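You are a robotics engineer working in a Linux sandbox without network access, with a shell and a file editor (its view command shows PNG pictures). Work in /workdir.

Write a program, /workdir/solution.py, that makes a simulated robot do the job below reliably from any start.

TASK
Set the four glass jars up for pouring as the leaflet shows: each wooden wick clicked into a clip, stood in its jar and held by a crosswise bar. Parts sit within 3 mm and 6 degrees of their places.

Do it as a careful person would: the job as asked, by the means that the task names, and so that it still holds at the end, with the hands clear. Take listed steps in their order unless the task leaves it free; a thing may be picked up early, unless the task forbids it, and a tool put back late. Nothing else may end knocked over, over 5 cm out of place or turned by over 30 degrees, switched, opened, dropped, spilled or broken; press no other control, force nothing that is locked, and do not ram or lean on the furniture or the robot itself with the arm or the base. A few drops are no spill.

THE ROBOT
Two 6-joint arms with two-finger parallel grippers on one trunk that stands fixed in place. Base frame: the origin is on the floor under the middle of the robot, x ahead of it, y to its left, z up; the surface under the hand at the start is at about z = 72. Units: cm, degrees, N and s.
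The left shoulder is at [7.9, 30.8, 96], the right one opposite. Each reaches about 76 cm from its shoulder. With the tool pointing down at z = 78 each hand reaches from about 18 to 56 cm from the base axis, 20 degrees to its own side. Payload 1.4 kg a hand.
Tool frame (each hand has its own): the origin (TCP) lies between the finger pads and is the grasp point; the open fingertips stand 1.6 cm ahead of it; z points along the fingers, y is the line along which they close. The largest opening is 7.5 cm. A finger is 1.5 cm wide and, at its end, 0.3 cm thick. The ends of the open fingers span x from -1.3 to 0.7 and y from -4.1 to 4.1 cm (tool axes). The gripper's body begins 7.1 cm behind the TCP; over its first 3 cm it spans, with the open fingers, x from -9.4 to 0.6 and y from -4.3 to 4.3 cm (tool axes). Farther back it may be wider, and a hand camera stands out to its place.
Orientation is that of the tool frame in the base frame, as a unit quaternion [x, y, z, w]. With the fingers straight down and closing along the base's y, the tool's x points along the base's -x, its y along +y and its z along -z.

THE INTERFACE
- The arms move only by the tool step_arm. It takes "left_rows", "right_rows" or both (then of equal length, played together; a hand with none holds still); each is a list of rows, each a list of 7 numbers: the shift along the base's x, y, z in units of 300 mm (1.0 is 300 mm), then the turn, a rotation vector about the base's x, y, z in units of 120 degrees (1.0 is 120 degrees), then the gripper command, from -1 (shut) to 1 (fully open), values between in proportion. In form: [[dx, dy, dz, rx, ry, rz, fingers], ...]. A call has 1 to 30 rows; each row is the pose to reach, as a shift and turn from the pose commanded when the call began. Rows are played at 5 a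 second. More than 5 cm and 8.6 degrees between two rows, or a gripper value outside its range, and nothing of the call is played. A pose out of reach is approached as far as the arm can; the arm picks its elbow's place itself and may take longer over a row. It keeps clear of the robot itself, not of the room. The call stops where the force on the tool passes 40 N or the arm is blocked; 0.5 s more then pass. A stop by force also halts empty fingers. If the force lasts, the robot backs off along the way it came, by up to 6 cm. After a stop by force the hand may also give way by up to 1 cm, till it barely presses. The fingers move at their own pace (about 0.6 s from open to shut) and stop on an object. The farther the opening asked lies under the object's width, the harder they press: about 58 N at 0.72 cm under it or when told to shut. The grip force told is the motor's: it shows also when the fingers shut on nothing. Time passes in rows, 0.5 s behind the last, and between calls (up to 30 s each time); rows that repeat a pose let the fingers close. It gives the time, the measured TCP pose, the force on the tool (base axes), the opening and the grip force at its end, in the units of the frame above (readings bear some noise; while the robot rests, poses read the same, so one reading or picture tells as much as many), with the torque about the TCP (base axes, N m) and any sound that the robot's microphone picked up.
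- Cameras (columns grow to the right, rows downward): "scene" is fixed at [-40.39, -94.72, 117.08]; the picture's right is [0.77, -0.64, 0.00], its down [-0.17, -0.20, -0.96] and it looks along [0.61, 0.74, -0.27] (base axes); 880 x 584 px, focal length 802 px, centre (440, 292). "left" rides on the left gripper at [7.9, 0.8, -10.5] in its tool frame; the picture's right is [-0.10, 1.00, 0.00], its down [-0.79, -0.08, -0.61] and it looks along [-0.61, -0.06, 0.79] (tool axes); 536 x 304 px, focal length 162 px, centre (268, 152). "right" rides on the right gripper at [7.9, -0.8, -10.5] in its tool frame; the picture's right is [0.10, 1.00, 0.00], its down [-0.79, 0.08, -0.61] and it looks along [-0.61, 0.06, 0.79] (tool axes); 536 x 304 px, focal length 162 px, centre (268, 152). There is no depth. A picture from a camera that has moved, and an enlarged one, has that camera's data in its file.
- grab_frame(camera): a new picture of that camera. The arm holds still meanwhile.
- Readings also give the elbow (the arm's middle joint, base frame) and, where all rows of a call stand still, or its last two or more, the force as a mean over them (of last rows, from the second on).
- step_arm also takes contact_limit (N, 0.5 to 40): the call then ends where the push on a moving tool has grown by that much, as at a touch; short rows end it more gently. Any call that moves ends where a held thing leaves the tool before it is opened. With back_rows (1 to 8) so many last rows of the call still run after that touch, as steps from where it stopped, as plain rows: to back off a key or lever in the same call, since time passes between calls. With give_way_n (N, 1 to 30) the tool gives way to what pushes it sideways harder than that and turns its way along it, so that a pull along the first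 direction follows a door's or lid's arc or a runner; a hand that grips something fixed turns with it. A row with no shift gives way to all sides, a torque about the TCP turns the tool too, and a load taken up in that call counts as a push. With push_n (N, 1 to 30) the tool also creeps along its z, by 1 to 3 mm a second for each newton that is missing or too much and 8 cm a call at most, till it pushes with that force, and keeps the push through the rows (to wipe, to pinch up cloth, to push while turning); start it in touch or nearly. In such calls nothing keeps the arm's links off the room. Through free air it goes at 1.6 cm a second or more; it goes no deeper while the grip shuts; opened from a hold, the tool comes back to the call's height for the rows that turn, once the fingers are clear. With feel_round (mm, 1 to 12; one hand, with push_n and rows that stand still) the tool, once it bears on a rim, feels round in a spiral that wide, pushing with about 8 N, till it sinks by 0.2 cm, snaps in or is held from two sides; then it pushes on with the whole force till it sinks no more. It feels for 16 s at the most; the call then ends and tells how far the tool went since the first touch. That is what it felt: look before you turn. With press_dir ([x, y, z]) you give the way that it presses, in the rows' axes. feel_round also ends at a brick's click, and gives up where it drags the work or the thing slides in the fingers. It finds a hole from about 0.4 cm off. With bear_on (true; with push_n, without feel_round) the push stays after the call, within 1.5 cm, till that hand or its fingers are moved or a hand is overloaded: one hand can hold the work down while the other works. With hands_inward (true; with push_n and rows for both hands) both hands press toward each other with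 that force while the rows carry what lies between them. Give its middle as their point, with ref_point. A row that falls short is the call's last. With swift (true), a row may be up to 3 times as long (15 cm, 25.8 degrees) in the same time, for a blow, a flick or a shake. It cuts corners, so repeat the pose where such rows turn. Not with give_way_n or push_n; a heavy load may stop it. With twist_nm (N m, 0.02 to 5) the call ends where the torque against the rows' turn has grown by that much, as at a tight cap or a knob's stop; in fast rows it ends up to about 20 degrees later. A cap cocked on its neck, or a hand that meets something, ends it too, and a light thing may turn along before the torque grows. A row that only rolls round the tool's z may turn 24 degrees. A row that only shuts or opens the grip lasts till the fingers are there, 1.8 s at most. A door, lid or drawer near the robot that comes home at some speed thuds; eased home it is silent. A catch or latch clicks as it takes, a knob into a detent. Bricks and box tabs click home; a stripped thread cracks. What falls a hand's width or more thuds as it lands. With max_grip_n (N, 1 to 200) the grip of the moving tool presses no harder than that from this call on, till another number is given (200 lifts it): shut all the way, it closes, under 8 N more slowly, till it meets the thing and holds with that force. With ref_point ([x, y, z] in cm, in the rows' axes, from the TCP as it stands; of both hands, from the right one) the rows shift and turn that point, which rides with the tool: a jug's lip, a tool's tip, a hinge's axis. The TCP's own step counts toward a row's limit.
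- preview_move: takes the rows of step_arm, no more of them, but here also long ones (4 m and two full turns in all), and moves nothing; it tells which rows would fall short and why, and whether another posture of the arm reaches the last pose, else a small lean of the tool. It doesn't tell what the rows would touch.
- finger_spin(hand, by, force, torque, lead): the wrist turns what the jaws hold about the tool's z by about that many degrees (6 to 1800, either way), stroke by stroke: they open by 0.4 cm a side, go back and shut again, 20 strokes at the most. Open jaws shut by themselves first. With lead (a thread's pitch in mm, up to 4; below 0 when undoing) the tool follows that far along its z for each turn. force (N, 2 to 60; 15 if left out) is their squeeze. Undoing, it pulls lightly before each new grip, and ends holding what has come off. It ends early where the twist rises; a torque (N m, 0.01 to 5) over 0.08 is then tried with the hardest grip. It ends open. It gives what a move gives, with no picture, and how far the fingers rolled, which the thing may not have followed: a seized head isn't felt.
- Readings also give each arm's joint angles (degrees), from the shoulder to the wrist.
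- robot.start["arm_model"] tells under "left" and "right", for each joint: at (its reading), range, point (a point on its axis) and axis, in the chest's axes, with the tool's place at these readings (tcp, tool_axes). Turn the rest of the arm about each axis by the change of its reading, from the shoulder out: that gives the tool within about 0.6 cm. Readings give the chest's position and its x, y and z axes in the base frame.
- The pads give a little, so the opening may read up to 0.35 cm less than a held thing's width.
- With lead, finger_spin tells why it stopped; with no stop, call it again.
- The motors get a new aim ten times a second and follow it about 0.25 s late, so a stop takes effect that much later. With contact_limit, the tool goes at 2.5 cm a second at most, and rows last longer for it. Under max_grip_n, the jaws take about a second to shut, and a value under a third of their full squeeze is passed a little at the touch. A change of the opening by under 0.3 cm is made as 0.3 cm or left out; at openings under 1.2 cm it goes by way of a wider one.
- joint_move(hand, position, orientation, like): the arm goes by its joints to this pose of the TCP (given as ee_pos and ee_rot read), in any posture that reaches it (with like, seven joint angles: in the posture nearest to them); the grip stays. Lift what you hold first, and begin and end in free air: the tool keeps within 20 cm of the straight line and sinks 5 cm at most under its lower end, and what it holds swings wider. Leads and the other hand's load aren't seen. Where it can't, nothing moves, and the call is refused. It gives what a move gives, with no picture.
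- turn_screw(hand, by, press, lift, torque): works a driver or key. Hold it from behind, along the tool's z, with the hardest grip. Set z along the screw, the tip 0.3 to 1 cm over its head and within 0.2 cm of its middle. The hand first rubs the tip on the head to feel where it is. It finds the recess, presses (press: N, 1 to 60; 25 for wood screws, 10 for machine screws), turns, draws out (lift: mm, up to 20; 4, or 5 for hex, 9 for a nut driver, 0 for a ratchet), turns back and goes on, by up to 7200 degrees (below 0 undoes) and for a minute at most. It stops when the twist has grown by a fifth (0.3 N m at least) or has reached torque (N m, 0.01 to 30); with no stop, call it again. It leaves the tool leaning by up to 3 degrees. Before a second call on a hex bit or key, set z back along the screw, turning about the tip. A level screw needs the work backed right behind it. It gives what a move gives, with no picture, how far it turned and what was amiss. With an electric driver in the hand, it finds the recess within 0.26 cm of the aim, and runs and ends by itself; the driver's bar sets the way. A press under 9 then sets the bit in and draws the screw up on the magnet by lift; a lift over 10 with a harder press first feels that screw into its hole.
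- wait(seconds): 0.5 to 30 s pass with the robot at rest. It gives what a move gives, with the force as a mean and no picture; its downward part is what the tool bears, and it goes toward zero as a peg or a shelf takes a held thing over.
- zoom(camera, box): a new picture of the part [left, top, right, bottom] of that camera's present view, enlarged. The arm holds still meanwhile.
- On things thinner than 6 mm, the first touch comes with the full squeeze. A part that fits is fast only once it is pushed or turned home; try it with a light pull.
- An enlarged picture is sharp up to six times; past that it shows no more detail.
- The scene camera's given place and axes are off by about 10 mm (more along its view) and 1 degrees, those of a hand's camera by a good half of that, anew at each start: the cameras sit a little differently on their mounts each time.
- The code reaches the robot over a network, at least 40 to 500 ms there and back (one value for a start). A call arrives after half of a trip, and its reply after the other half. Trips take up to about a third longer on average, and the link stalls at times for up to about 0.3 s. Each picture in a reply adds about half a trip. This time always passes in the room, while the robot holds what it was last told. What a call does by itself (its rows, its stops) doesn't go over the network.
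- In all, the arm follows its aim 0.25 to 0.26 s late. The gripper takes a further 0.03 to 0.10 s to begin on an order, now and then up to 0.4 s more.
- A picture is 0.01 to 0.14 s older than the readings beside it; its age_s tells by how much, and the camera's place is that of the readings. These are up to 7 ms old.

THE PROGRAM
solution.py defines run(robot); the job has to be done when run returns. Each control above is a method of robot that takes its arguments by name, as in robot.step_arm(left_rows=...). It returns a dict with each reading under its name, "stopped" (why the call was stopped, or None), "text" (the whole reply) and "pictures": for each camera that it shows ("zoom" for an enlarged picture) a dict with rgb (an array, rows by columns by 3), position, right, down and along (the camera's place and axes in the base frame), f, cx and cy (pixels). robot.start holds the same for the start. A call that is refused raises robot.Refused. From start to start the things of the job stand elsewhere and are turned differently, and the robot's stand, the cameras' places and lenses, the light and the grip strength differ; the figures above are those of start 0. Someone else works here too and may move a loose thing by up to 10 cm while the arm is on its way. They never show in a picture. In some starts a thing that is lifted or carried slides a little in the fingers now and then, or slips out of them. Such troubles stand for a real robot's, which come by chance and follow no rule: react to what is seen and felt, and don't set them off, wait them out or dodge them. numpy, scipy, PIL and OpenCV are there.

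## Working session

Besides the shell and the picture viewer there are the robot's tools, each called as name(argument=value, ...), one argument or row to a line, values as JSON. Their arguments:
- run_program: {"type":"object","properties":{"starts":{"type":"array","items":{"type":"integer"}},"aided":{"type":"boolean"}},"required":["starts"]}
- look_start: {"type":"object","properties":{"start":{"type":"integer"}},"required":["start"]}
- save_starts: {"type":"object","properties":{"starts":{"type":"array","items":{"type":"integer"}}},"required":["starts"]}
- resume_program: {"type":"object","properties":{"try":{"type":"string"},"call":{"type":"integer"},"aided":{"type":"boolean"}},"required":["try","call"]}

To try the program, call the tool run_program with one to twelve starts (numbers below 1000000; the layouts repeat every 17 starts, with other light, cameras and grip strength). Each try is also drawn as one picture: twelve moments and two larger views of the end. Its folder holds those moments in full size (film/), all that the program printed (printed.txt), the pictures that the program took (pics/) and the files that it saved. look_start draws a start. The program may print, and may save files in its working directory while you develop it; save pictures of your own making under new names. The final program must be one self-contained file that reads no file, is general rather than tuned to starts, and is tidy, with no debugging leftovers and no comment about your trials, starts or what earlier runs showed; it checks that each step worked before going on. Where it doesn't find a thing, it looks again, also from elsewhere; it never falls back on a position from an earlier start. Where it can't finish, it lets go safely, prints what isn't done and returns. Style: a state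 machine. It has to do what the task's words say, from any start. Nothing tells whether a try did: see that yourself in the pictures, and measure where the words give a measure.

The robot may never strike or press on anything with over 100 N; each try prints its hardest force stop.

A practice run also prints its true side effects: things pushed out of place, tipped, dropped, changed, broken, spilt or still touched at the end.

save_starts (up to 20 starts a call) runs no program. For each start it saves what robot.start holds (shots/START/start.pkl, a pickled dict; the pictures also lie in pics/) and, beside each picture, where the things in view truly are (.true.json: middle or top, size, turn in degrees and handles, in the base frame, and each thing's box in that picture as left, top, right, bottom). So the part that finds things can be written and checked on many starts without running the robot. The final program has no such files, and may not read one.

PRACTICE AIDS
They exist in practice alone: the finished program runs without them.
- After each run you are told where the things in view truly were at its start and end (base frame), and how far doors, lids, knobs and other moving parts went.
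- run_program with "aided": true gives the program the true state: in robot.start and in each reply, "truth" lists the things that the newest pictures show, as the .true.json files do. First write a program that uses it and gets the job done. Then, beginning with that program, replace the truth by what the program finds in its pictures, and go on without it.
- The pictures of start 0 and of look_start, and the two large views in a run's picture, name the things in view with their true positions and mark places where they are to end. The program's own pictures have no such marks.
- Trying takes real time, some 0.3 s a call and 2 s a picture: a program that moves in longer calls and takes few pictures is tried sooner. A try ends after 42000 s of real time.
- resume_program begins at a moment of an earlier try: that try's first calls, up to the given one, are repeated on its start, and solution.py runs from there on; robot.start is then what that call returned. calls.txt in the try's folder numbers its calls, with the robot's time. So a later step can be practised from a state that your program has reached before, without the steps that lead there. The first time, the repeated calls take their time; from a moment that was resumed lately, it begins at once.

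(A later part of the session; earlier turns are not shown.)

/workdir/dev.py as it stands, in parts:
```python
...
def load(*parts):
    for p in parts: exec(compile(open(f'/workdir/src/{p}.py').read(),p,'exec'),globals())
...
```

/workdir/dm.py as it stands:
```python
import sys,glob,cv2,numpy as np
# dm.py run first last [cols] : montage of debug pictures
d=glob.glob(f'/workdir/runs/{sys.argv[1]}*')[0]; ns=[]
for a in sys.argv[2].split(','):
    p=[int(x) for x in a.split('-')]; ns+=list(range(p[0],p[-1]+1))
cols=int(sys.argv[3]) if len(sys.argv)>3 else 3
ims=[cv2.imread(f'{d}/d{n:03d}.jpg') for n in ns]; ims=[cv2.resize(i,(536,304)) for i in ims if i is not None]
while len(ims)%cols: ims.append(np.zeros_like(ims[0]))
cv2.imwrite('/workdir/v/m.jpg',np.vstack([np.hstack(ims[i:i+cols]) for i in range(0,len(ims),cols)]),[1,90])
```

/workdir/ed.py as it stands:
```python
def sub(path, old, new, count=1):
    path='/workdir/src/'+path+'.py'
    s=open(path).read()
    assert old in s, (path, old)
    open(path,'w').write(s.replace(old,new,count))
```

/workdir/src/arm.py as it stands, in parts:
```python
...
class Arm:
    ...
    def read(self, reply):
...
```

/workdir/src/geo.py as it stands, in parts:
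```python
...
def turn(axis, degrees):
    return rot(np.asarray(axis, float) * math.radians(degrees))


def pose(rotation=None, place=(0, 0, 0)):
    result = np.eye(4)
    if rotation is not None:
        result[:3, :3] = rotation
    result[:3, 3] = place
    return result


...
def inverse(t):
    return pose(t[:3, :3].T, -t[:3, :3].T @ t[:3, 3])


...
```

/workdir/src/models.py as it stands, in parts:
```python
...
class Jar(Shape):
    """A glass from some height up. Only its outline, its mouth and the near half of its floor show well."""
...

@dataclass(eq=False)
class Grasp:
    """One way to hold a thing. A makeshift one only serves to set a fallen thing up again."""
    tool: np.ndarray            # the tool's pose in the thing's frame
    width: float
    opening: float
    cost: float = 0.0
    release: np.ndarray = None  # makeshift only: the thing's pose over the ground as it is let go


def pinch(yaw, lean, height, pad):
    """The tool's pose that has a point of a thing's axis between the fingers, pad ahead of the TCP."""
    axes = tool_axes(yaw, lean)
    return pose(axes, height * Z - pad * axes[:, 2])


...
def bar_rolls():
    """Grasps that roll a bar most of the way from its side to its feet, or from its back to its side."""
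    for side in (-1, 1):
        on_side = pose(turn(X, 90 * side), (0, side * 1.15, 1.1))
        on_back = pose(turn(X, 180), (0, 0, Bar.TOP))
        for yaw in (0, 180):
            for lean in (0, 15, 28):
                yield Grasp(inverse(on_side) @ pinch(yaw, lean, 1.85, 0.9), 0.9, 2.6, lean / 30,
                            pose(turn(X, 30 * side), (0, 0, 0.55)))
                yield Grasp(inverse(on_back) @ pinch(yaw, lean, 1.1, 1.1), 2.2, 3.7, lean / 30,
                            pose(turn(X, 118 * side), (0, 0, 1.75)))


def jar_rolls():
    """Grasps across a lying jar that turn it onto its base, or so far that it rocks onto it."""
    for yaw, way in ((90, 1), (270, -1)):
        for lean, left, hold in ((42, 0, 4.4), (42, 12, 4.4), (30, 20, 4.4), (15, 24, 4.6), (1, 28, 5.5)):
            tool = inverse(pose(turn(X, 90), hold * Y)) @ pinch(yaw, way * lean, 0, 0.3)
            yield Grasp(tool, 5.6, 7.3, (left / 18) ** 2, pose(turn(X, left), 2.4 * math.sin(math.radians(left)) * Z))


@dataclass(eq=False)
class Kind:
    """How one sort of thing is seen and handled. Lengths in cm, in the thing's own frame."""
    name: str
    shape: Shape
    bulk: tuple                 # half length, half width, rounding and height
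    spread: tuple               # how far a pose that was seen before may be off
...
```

```bash
cd /workdir && python3 dm.py 030_start47 95-97,117,119,120,126-128,130,131,134,139,141,144,149,154,155 3; sed -n '420,560p' runs/030_start47/dbg.txt | grep -E "==|TROUBLE|scan|chosen|find|load|relaying|grasp" | cut -c1-210 | head -70
```

```text
[155 c289] find jar 0.29 119 [ 0.78  2.33 -0.07 -1.69 -0.57  0.02] at [ 48.24  46.28  72.5   -2.05  -0.1  160.24]
[155 c289] TROUBLE a jar is not where it was
[155 c289] == recover 429.2
[155 c292] == resume 434.6
[155 c292] == search 434.6
[161 c299] scan jar 0.65 [ 45.08  41.3   75.23 -51.59  24.92 154.21]
[162 c299] == resume 438.6
[162 c299] == choose 438.6
[162 c299] chosen 0 left jar 12.78 [ 45.08  41.3   75.23 -51.59  24.92 154.21] lean 89.0
[162 c299] == fetch 438.6
[163 c301] find jar 0.65 161 [ 0.02  0.57 -0.25  0.22 -0.1   0.01] at [ 45.1   41.87  74.98 -51.59  24.92 154.22]
[164 c303] find jar 0.64 161 [ 0.    0.07  0.07  0.13 -0.06  0.  ] at [ 45.1   41.93  75.05 -51.59  24.91 154.22]
[165 c305] find jar 0.66 164 [-0.08  0.02 -0.   -0.3   0.15  0.01] at [ 45.02  41.95  75.04 -51.6   24.91 154.23]
[166 c307] find jar 0.67 164 [-0.03 -0.07  0.   -0.03  0.02 -0.1 ] at [ 44.99  41.88  75.05 -51.55  25.   154.13]
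[166 c307] grasp error [ 0.09  0.04  0.1   0.33 -0.17 -0.09]
[166 c309] == deliver 464.2
[167 c310] load jar 0.64 140 [-0.05  0.04 -0.03 -0.19  0.1  -0.51] in hand [ 0.07  0.06  0.09 -0.01  0.58  0.51] width 5.47
[167 c310] relaying 0.43
[167 c310] == set_down 464.2
[170 c314] load jar 0.66 139 [ 0.01  0.02 -0.01  0.1  -0.02 -0.01] in hand [ 0.06  0.06  0.11 -0.01  0.48  0.53] width 5.47
[177 c324] load jar 0.68 139 [-0.01 -0.02  0.03 -0.33  0.17 -0.03] in hand [ 0.05  0.06  0.08 -0.01  0.85  0.58] width 5.47
[177 c324] TROUBLE the jar does not come down on the table
[177 c324] == recover 479.4
[178 c327] load jar 0.65 139 [ 0.   -0.01  0.01 -0.1  -0.02  0.03] in hand [ 0.04  0.06  0.07 -0.01  0.93  0.52] width 5.47
[178 c327] == resume 485.1
[178 c327] == deliver 485.1
[179 c328] load jar 0.66 139 [ 0.    0.    0.    0.    0.01 -0.01] in hand [ 0.04  0.06  0.07 -0.01  0.93  0.53] width 5.47
[179 c328] relaying 0.5
[179 c328] == set_down 485.1
[182 c332] load jar 0.63 139 [ 0.01  0.   -0.02  0.03 -0.09 -0.01] in hand [ 0.05  0.06  0.09 -0.01  0.84  0.55] width 5.47
[187 c339] load jar 0.59 139 [-0.06 -0.01 -0.   -0.06  0.2   0.01] in hand [ 0.08  0.06  0.03 -0.01  1.04  0.52] width 5.47
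[187 c339] TROUBLE the jar does not come down on the table
[187 c339] == recover 498.1
[188 c342] load jar 0.66 139 [ 0.    0.    0.01  0.01  0.14 -0.02] in hand [ 0.07  0.07  0.03 -0.01  1.18  0.56] width 5.47
[188 c342] == resume 503.9
[188 c342] == deliver 503.9
[189 c343] load jar 0.65 141 [-0.    0.    0.    0.04  0.02 -0.02] in hand [ 0.06  0.07  0.03 -0.01  1.2   0.6 ] width 5.47
[189 c343] relaying inf
[189 c343] TROUBLE there is no place for the jar
[189 c343] == recover 503.9
[190 c346] load jar 0.65 140 [ 0.    0.   -0.01  0.01 -0.09  0.01] in hand [ 0.07  0.07  0.03 -0.01  1.11  0.59] width 5.47
[190 c346] == resume 508.9
[190 c346] == deliver 508.9
[191 c347] load jar 0.65 140 [ 0.   -0.    0.01 -0.02  0.06  0.01] in hand [ 0.07  0.07  0.03 -0.01  1.18  0.58] width 5.47
[191 c347] relaying inf
[191 c347] TROUBLE there is no place for the jar
[191 c347] == recover 508.9
[192 c350] load jar 0.63 140 [ 0.01 -0.    0.01 -0.    0.08 -0.01] in hand [ 0.05  0.07  0.03 -0.01  1.25  0.59] width 5.47
[192 c350] == resume 514.0
[192 c350] == deliver 514.0
[193 c351] load jar 0.65 140 [-0.01 -0.   -0.01 -0.   -0.06  0.01] in hand [ 0.06  0.06  0.03 -0.01  1.19  0.58] width 5.47
[193 c351] relaying inf
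[193 c351] TROUBLE there is no place for the jar
[193 c351] == recover 514.0
[194 c354] load jar 0.63 140 [ 0.01  0.01  0.01 -0.01  0.14 -0.01] in hand [ 0.04  0.07  0.03 -0.01  1.33  0.6 ] width 5.47
[194 c354] == resume 519.0
[194 c354] == deliver 519.0
[195 c355] load jar 0.64 141 [-0.   -0.   -0.    0.01  0.03 -0.01] in hand [ 0.05  0.06  0.03 -0.01  1.36  0.61] width 5.47
[195 c355] relaying inf
[195 c355] TROUBLE there is no place for the jar
[195 c355] == recover 519.0
[196 c358] load jar 0.64 140 [-0.    0.   -0.01  0.   -0.04  0.01] in hand [ 0.05  0.07  0.03 -0.01  1.32  0.6 ] width 5.47
[196 c358] == resume 524.1
[196 c358] == deliver 524.1
[197 c359] load jar 0.64 139 [-0.    0.   -0.    0.02 -0.05 -0.01] in hand [ 0.06  0.07  0.03 -0.01  1.26  0.62] width 5.47
[197 c359] relaying inf
[197 c359] TROUBLE there is no place for the jar
[197 c359] == recover 524.1
[198 c362] load jar 0.67 139 [ 0.    0.    0.   -0.01  0.06  0.  ] in hand [ 0.05  0.07  0.03 -0.01  1.32  0.62] width 5.47
[198 c362] == resume 529.2
```

View /workdir/v/m.jpg

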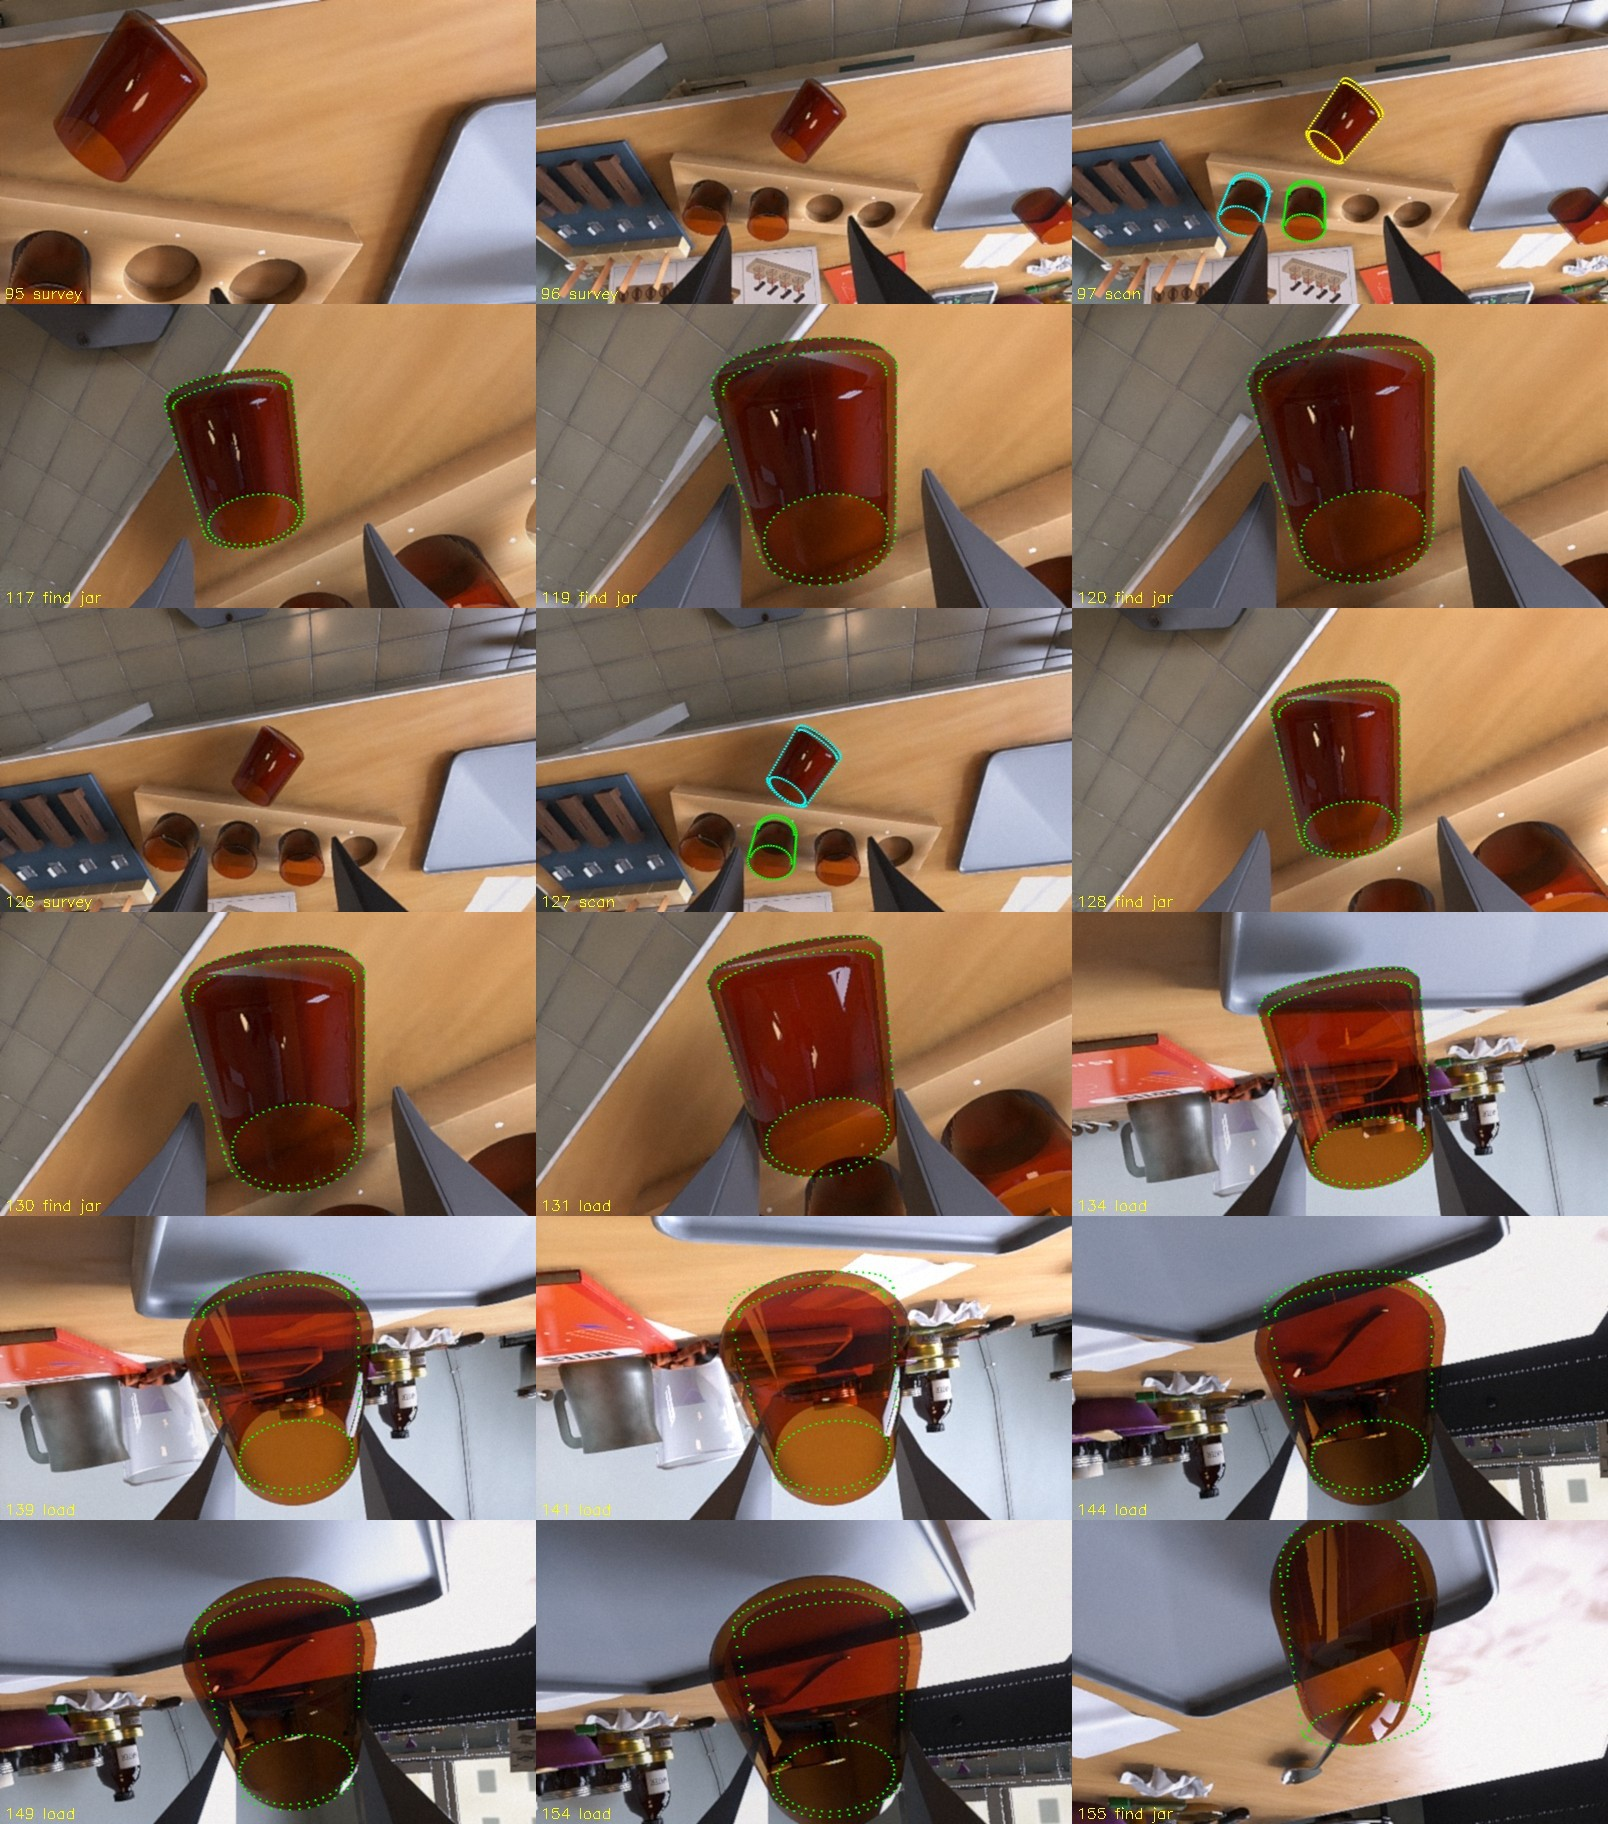

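```bash
cd /workdir && sed -n '122,230p' runs/030_start48/dbg.txt | grep -vE "flatten|trim|miss" | cut -c1-210 | head -70; cat jar_test.py
```

```text
[41 c74] REPLY step_arm stopped in row 10 (left hand): the held thing left the tool; the commanded pose is now the measured one ['stopped in row 10 (left hand): the held thing left the tool; the commanded pose 
[41 c74] TROUBLE the left arm stopped in row 10 (left hand): the held thing left the tool; the commanded pose is now the measured one
[41 c74] == recover 89.7
[41 c77] == resume 94.4
[41 c77] == search 94.4
[41 c77] travel left [48.25 20.79 93.24  0.   -9.95  0.  ] height 87.45 q [13. 37. 65. 67. 94. 11.]
[42 c79] anchor left jig 0.75 367 [ 0.03  0.09  0.07 -0.11 -0.42  0.02] fix [ 0.06  0.2   0.05  0.45 -1.43  1.81]
[43 c80] find jar 0.24 78 [-0.16  0.01 -0.03  0.54  0.32 -0.  ] at [50.2  21.83 73.    0.54  0.32 -6.89]
[44 c81] find jar 0.21 78 [-1.25  1.56  0.11  0.24 -0.73  0.  ] at [48.13 15.24 73.14  0.24 -0.73 -6.89]
[49 c86] survey centre [52.19 21.89 72.  ]
[49 c86] scan jar 0.72 [54.53 29.14 73.14  1.51  0.05 -0.  ]
[50 c86] == resume 96.9
[50 c86] == choose 96.9
[50 c86] chosen 2 left jar 1.02 [54.53 29.14 73.14  1.51  0.05 -0.  ] lean 20.0
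[50 c86] == fetch 96.9
[50 c86] travel left [ 54.54  28.88  83.14   1.42 -19.55  -0.55] height 83.14 q [ 3. 44. 77. 38. 94.  0.]
[51 c88] anchor left jig 0.71 180 [-0.07 -0.02 -0.15 -0.12 -0.24 -0.22] fix [ 0.09  0.29  0.12  0.02 -1.45  1.82]
[52 c89] find jar 0.76 135 [ 0.06 -0.07  0.01 -0.15 -0.75 -0.02] at [54.59 29.07 73.15  1.36 -0.7  -0.02]
[53 c91] find jar 0.74 135 [-0.03 -0.06  0.    0.07  0.43  0.01] at [54.56 29.01 73.15  1.43 -0.28 -0.01]
[54 c93] find jar 0.75 135 [ 0.   -0.02  0.03  0.12 -0.21 -0.  ] at [54.57 28.99 73.19  1.55 -0.49 -0.01]
[54 c93] steer 0.17 [-0.15 -0.08]
[54 c93] grasp error [-0.14 -0.08  0.05  0.02  0.39 -0.35]
[54 c95] == deliver 112.2
[55 c96] load jar 0.8 92 [-0.02  0.03  0.    0.15  0.08  0.01] in hand [-0.13  0.03  0.1  -0.14 -0.3   0.05] width 5.54
[55 c96] seating 0.03
[55 c96] == install 112.2
[55 c96] travel left [ 48.32   5.65  81.98 -17.82  -7.45 -66.84] height 82.69 q [ 30.  48.  72.  44.  80. -37.]
[56 c98] anchor left jig 0.83 98 [-0.05  0.36  0.    0.14 -0.5   0.16] fix [ 0.02  0.28 -0.03 -0.23 -1.62  1.65]
[57 c99] load jar 0.79 91 [ 0.    0.    0.   -0.1  -0.04 -0.  ] in hand [-0.13  0.03  0.1  -0.14 -0.41  0.04] width 5.54
[58 c101] anchor left jig 0.81 94 [ 0.03  0.04 -0.02 -0.   -0.13  0.02] fix [-0.03  0.63 -0.03 -0.62 -1.23  1.71]
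[58 c101] steer 0.26 [-0.16  0.21]
[59 c106] anchor left jig 0.81 82 [-0.06  0.01 -0.05 -0.06 -0.58 -0.05] fix [ 0.01  0.67 -0.04 -0.73 -1.16  1.71]
[59 c106] steer 0.15 [-0.14  0.05]
[60 c108] anchor left jig 0.77 95 [0.05 0.   0.03 0.14 0.63 0.04] fix [-0.05  0.68 -0.09 -1.25 -0.95  1.59]
[60 c108] steer 0.05 [-0.04  0.02]
[60 c109] entered [-0.11  0.09  1.33  0.34 -0.01 -0.05]
[61 c111] anchor left jig 0.77 84 [-0.1  -0.17 -0.03 -0.05 -0.75 -0.25] fix [-0.    0.69 -0.05 -0.65 -1.12  1.69]
[62 c112] load jar 0.73 35 [-0.   -0.01  0.01 -0.19  0.02 -0.  ] in hand [-0.14  0.03  0.1  -0.05 -0.58  0.01] width 5.54
[62 c112] seated [-0.05 -0.06  0.01 -0.16 -0.58 -0.24] [ 0.9 -2.1 -0.1]
[62 c115] == inspect 137.8
[63 c116] anchor left jig 0.78 167 [ 0.22 -0.01  0.11  0.54  1.75  0.25] fix [-0.11  0.51 -0.08 -1.26 -0.87  1.35]
[64 c117] find jar 0.82 78 [-0.06  0.11 -0.    0.92  1.4   0.01] at [ 48.31   5.61  73.08   0.75   0.8  -67.11]
[64 c117] RESULT jar 2 [-0.09  0.07  0.05] 1.1 0 True
[64 c117] == choose 137.8
[64 c117] == search 137.8
[64 c117] travel left [44.69 38.45 95.98  0.   -9.95  0.  ] height 83.51 q [-11.  27.  74.  68.  89. -12.]
[65 c119] anchor left jig 0.74 365 [-0.   -0.23  0.15 -0.33 -0.66  0.2 ] fix [ 0.12  0.51  0.03  0.45 -1.17  1.72]
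[70 c124] survey centre [49.85 39.55 72.  ]
[70 c124] scan jar 0.88 [47.06 43.86 72.46  0.13  0.16  0.  ]
[70 c124] scan jar 0.84 [56.31 43.88 72.42  0.2  -0.28 -0.  ]
[71 c124] == resume 142.2
[71 c124] == choose 142.2
[71 c124] chosen 1 left jar 1.25 [47.06 43.86 72.46  0.13  0.16  0.  ] lean 20.0
[71 c124] == fetch 142.2
[71 c124] travel left [ 47.09  43.84  82.46   0.12 -19.45  -0.05] height 82.46 q [-18.  34.  97.  30.  86. -19.]
[72 c126] find jar 0.82 135 [ 0.06  0.16  0.03 -0.05 -0.56 -0.  ] at [47.12 44.02 72.48  0.08 -0.4  -0.  ]
[73 c128] find jar 0.81 135 [ 0.03 -0.07  0.02 -0.12 -0.07 -0.  ] at [47.07 43.94 72.42 -0.12 -0.07 -0.  ]
[74 c130] find jar 0.8 135 [-0.02  0.12  0.03  0.13  0.51 -0.  ] at [47.06 44.05 72.45  0.01  0.44 -0.  ]
[74 c130] steer 0.18 [ 0.1  -0.15]
[74 c130] grasp error [ 0.09 -0.15 -0.08 -0.41 -0.72  0.28]
[74 c132] == deliver 157.0
[75 c133] load jar 0.85 92 [-0.02  0.06 -0.01  0.26 -0.02 -0.01] in hand [ 0.14  0.06 -0.13 -0.24  0.7   0.1 ] width 5.46
[75 c133] seating 0.06
[75 c133] == install 157.0
[75 c133] travel left [ 49.49  13.63  81.86  -2.67 -20.08  -6.78] height 81.94 q [22. 40. 88. 32. 97. 12.]
[76 c135] anchor left jig 0.78 302 [-0.13  0.16 -0.13  0.24 -0.09 -0.3 ] fix [ 0.11  0.27  0.1   0.27 -1.53  1.98]
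[77 c136] load jar 0.79 92 [-0.01  0.01  0.01  0.15 -0.06 -0.  ] in hand [ 0.15  0.06 -0.14 -0.39  0.66  0.15] width 5.46
[78 c138] anchor left jig 0.77 284 [0.   0.01 0.01 0.11 0.   0.01] fix [-0.02  0.43 -0.03  0.24 -1.38  1.61]
[78 c138] steer 0.52 [-0.51  0.11]
[79 c142] anchor left jig 0.78 298 [-0.03 -0.1  -0.    0.06 -0.05 -0.08] fix [-0.01  0.43 -0.02  0.28 -1.28  1.59]
from dev import *
import time
class Sc(Scene):
    def floor(s,k,p): return TABLE
    def pocket_at(s,p): return None
sc=Sc(); sc.jig=Thing(JIG,upright(0,-100,72,0)); sc.kit=Thing(KIT,upright(0,-200,72,0)); S=Sight(sc)
def shots(V,n,centre):
    parts = [(centre + (x, y, 0), (7, 10)) for x in (-6, 6) for y in (-9, 9)] + [(centre, (14, 20))]
    return [(V[n+i][0],m,h) for i,(m,h) in enumerate(parts)]
import re
ims=[]
for run in sys.argv[1:]:
    V=views(run)
    for l in open(glob.glob(f'runs/{run}*')[0]+'/dbg.txt'):
        m=re.match(r'\[(\d+) c\d+\] survey centre \[(.*)\]',l)
        if not m: continue
        n=int(m[1]); c=np.array([float(x) for x in m[2].split()])
        if c[1]<10 or len(ims)>11: continue
        sh=shots(V,n-4,c); im=bgr(sh[4][0],False)
        for rest,col in ((np.eye(4),(0,255,0)),(JAR.falls[0],(255,255,0))):
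            t=time.time(); fits=S.spot(sh,JAR,rest)
            print(run,n,'%.1fs'%(time.time()-t),[(round(float(f.score),2),Thing(JAR,f.place).middle.round(1).tolist(),round(tilt(f.place)),round(math.degrees(math.atan2(f.place[1,2],f.place[0,2])))) for f in fits])
            for f in fits: draw(sh[4][0],JAR.shape,f.place,im,1,col)
        ims.append(im)
tile(ims,3)
```

```bash
cd /workdir && cat plan_test.py; python3 - <<'E'
import json,glob
for s in range(17):
    t={}
    for f in glob.glob(f'shots/{s}/pics/*.true.json'):
        d=json.load(open(f))
        for o in (d if isinstance(d,list) else d.get('things',d)):
            t[o['name']+str([round(x) for x in o.get('middle',o.get('top'))])]=o
    print(s,sorted(k for k in t if not any(w in k for w in ('clip','wick','bar'))))
E
```

```text
import sys,time
from dev import *
from lay import layout
class Rb: pass
def world(st):
    l=layout(st); r=Rb(); r.start=pickle.load(open(f'shots/{st}/start.pkl','rb'))
    hands=[Hand(r,'left'),Hand(r,'right')]; sc=Scene()
    sc.kit=Thing(KIT,upright(*l['kit'],72,0)); j=l['jig']; sc.jig=Thing(JIG,upright(*j['centre'][:2],72,wrap(j['yaw']+90,180)-90))
    for t in l['jars']: sc.things.append(Thing(JAR,upright(*t['centre'][:2],72.4,0)))
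    for y in Kit.SLOTS: sc.things.append(Thing(WICK,sc.kit.place@shift(0,y,MAT)))
    for k,n in ((CLIP,'clips'),(BAR,'bars')):
        for t in l[n]:
            p=upright(*t['centre'][:2],sc.ground(np.array(t['centre'])),t['yaw'])
            if t['tilt']>60: p=p@BAR.falls[0]
            elif t['tilt']>15: p=min((upright(*t['centre'][:2],72.4,t['yaw']+a)@s for s in k.slants for a in (0,180)),key=lambda p:sc.inset(apply(p,Z)))
            elif t['tilt']>3: p[2,3]=72.4
            if t['tilt']>3 and t['tilt']<=15 and k is BAR: p[2,3]=72.75
            sc.things.append(Thing(k,p))
    return sc,hands
def lean(p): return round(tilt(p@pose(DOWN)))
if __name__=='__main__':
  for st in [int(a) for a in sys.argv[1:]] or range(17):
    sc,hands=world(st); P=Planner(sc,hands); out=[]; t0=time.time()
    for kind,order in ((JAR,(3,2,1,0)),(STALK,(0,1,2,3)),(BAR,(0,1,2,3))):
        for k in order:
            for rep in range(4):
                things=sc.loose(kind) or sc.loose(WICK)
                c,h,th,g=P.fetching(things,k)
                if h is None:
                    c,h,th,g=P.fetching(sc.loose(CLIP),k)
                    if h is None: out.append('FAIL'); break
                    sc.things.remove(th); c2,p=P.relaying(h,th,g,k); sc.things.append(th); th.place=p; out.append('TIDY%.1f/%.1f'%(c,c2)); continue
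                s='%s%s%d:%.1f'%(h.side[0].upper(),th.kind.name[0],lean(th.place@g.tool),[x for x,y in P.grasps(h,th) if y is g][0])
                sc.things.remove(th)
                if th.kind is WICK:
                    c2,p,clip=P.clicking(h,th,g,sc.ready_clips()); sc.things.remove(clip); th.kind=STALK; s+='c%.1f'%c2
                c3,p=P.seating(h,th,g,k)
                c4,p4=(9,None) if c3<3.5 else P.relaying(h,th,g,k)
                sc.things.append(th)
                if c3<c4+3: th.place=p; th.done=True; th.pocket=k; out.append(s+'>%.1f'%c3); break
                p=p4
                if p is None: out.append(s+' NOSPOT'); break
                if g.release is not None: s+='ROLL q%s'%np.degrees(h.solve(p@g.tool)[0]).round(); p=p@inverse(g.release)
                th.place=p; loc=inverse(sc.kit.place)@p; out.append(s+'~%.1f(%d,%d,%d)'%(c4,loc[0,3],loc[1,3],wrap(heading(loc),180)))
            else: out.append('LOOP')
        out.append('\n    ')
    print(st,'%.0fs'%(time.time()-t0),' '.join(out).rstrip())Traceback (most recent call last):
  File "<stdin>", line 7, in <module>
TypeError: 'NoneType' object is not iterable
```

```bash
cd /workdir && cat lay.py | head -40; python3 lay.py >/dev/null 2>&1; ls v | head -30
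```

```text
from dev import *
def layout(st):
    T={}
    for f in glob.glob(f'/workdir/shots/{st}/pics/*.true.json'):
        for t in json.load(open(f))['things']: T[(t['name'],tuple(t['centre']))]=t
    g=lambda n:[t for (k,_),t in T.items() if n in k]
    w=g('wooden wick'); kit=np.array([w[0]['centre'][0],max(t['centre'][1] for t in w)-8.1])
    return dict(jig=g('jig')[0],jars=g('jar'),clips=g('clip'),bars=g('bar'),wicks=w,kit=kit)
if __name__=='__main__':
    ims=[]
    for st in range(17):
        l=layout(st); im=np.full((230,530,3),255,np.uint8); k=4.6
        P=lambda p:(int((68-p[1])*k),int((68-p[0])*k))
        def box(c,s,yaw,col):
            R=turn(Z,yaw)[:2,:2]; pts=np.array([P(np.array(c[:2])+R@(np.array(s[:2])*d/2)) for d in ((1,1),(1,-1),(-1,-1),(-1,1))]); cv2.polylines(im,[pts],True,col,1,cv2.LINE_AA)
        j=l['jig']; box(j['centre'],j['size'],j['yaw'],(0,100,200))
        for q in (-1.5,-.5,.5,1.5): cv2.circle(im,P(np.array(j['centre'])+turn(Z,j['yaw'])@X*8.2*q),13,(0,100,200))
        box(l['kit']+(-9,0),(21,22.3),0,(200,100,0))
        for t in l['jars']: cv2.circle(im,P(t['centre']),13,(0,0,200))
        for n,c in (('clips',(0,0,0)),('bars',(0,0,120)),('wicks',(0,150,0))):
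            for t in l[n]: box(t['centre'],t['size'],t['yaw'],c if t['tilt']<3 else (255,0,255))
        for y in (30,-30): cv2.circle(im,P((6,y)),int(49*k),(180,180,180)); cv2.circle(im,P((6,y)),int(60*k),(220,220,220))
        cv2.line(im,P((l['kit'][0]-23,70)),P((l['kit'][0]-23,-45)),(150,150,150))
        cv2.putText(im,str(st),(5,15),0,.6,(0,0,0)); cv2.rectangle(im,(0,0),(529,229),(0,0,0)); ims.append(im)
    tile(ims,3)
    S=pickle.load(open('shots/0/start.pkl','rb')); c=Chain(S,'right'); print(np.degrees(c.limits)); print(c.points); 
    for st in range(0,17,2):
        S=pickle.load(open(f'shots/{st}/start.pkl','rb')); print(S['left_ee_pos'],S['right_ee_pos'],S['chest position'])
a.jpg
a.txt
b.jpg
b.txt
lay.jpg
m.jpg
m2.jpg
p1.txt
p2.txt
sheet0.jpg
sheet1.jpg
sheet2.jpg
```

View /workdir/v/m.jpg

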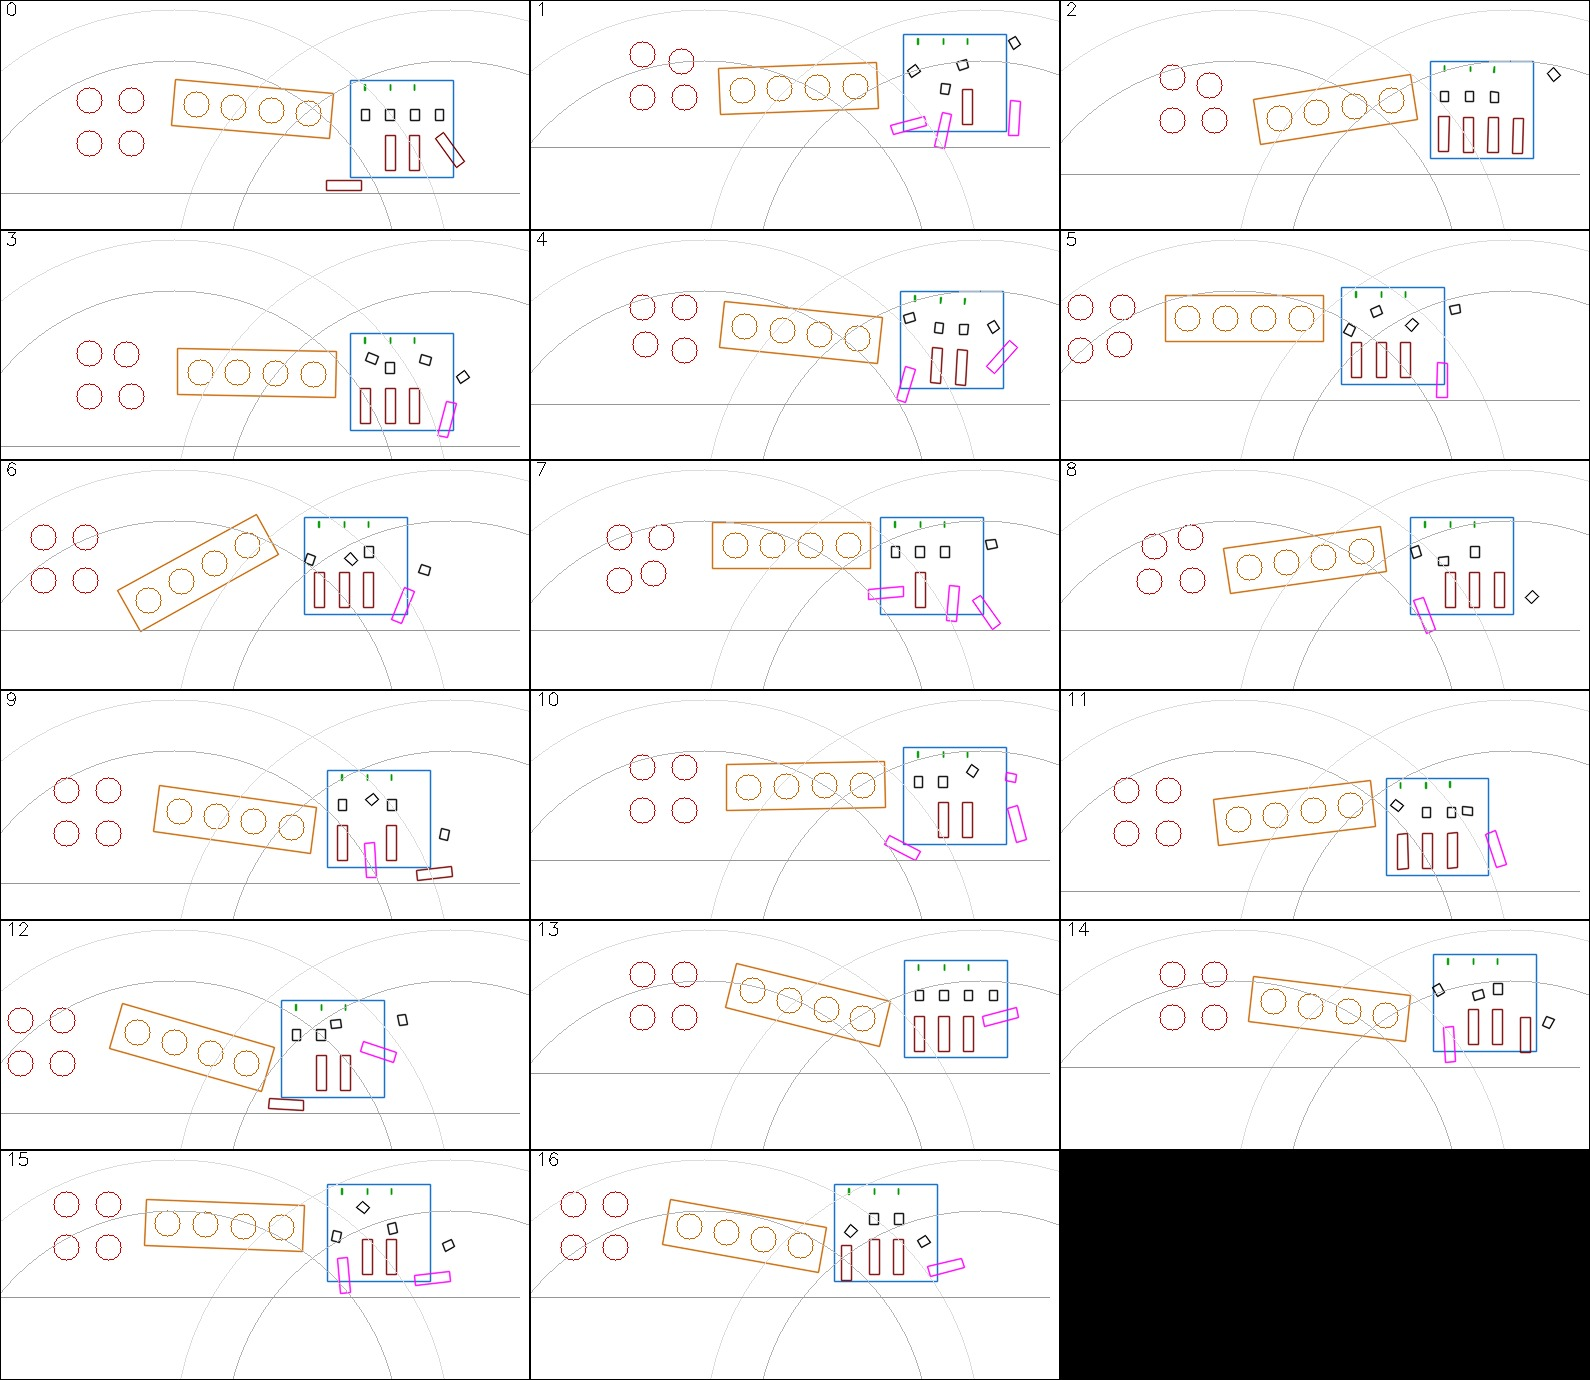

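```bash
cd /workdir && cp -r src old/src_ctx9a
grep -h "grasp error" runs/0{28,30}_*/dbg.txt | sed -E 's/.*error \[//; s/\]//' | awk '{print $3}' | sort -n | awk '{a[NR]=$1} END{print NR, a[1],a[int(NR*.05)],a[int(NR*.5)],a[int(NR*.8)],a[int(NR*.9)],a[int(NR*.95)],a[NR-2],a[NR]}'
python3 - <<'E'
from ed import sub
sub('models','''    release: np.ndarray = None  # makeshift only: the thing's pose over the ground as it is let go
''','''    release: np.ndarray = field(default_factory=lambda: np.eye(4))  # its pose over the ground as it is let go
    rest: np.ndarray = field(default_factory=lambda: np.eye(4))     # and as it then comes to rest
    makeshift: bool = False
''')
sub('models','''                yield Grasp(inverse(on_side) @ pinch(yaw, lean, 1.85, 0.9), 0.9, 2.6, lean / 30,
                            pose(turn(X, 30 * side), (0, 0, 0.55)))
                yield Grasp(inverse(on_back) @ pinch(yaw, lean, 1.1, 1.1), 2.2, 3.7, lean / 30,
                            pose(turn(X, 118 * side), (0, 0, 1.75)))
''','''                yield Grasp(inverse(on_side) @ pinch(yaw, lean, 1.85, 0.9), 0.9, 2.6, lean / 30,
                            pose(turn(X, 30 * side), (0, 0, 0.55)), makeshift=True)
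                yield Grasp(inverse(on_back) @ pinch(yaw, lean, 1.1, 1.1), 2.2, 3.7, lean / 30,
                            pose(turn(X, 118 * side), (0, 0, 1.75)), on_side, True)
''')
a=open('src/models.py').read(); i=a.index('def jar_rolls'); j=a.index('@dataclass(eq=False)\nclass Kind')
a=a[:i]+'''def jar_rolls():
    """Grasps across a lying jar that turn it so far that it rocks onto its base, or that only lay it down elsewhere."""
    lying = pose(turn(X, 90), (0, Jar.HEIGHT / 2, Jar.RADIUS))
    for yaw, way in ((90, 1), (270, -1)):
        for lean, left in ((42, 0), (42, 12), (32, 12), (32, 20), (20, 20)):
            tool = inverse(pose(turn(X, 90), 4.0 * Y)) @ pinch(yaw, way * lean, 0, -0.3)
            release = pose(turn(X, left), 2.5 * math.sin(math.radians(left)) * Z)
            yield Grasp(tool, 5.6, 7.3, (left / 18) ** 2, release, makeshift=True)
        for lean in (0, -15, 15, -30):
            tool = inverse(lying) @ pinch(yaw, way * lean, Jar.RADIUS, -0.3)
            yield Grasp(tool, 5.6, 7.3, abs(lean) / 30, lying, lying, True)


'''+a[j:]
open('src/models.py','w').write(a)
E
grep -n "release" src/*.py | grep -v "^src/models\|^src/t_"
```

```text
184 -0.39 -0.14 0.08 0.26 0.33 0.45 0.6 1.05
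src/job.py:139:        if grasp.release is not None:
src/job.py:140:            thing.place = thing.place @ inverse(grasp.release)
src/job.py:443:        self.see(thing, 1.2 if hand.grasp.release is None else 3.0)
src/scene.py:173:            if thing.fallen == (grasp.release is not None) and place[2, 2] < -0.5 and hand.aside(place) < limit:
src/scene.py:181:            place = target @ pose(turn(Z, yaw)) @ (np.eye(4) if grasp.release is None else grasp.release)
src/scene.py:183:            if aside < (70 if kind is JAR and grasp.release is None else 125):
src/scene.py:191:        if kind is CLIP or grasp.release is not None:
src/scene.py:261:        taker = nearest if kind is CLIP or grasp.release is not None else other
src/scene.py:262:        takes = [g.tool for g in (WICK if kind is CLIP else kind).grasps if g.release is None and g.cost < 0.3]
src/scene.py:263:        release = np.eye(4) if grasp.release is None else grasp.release
src/scene.py:266:            turns = (spot[1] @ pose(turn(Z, yaw)) @ release @ grasp.tool for yaw in kind.turns)
```

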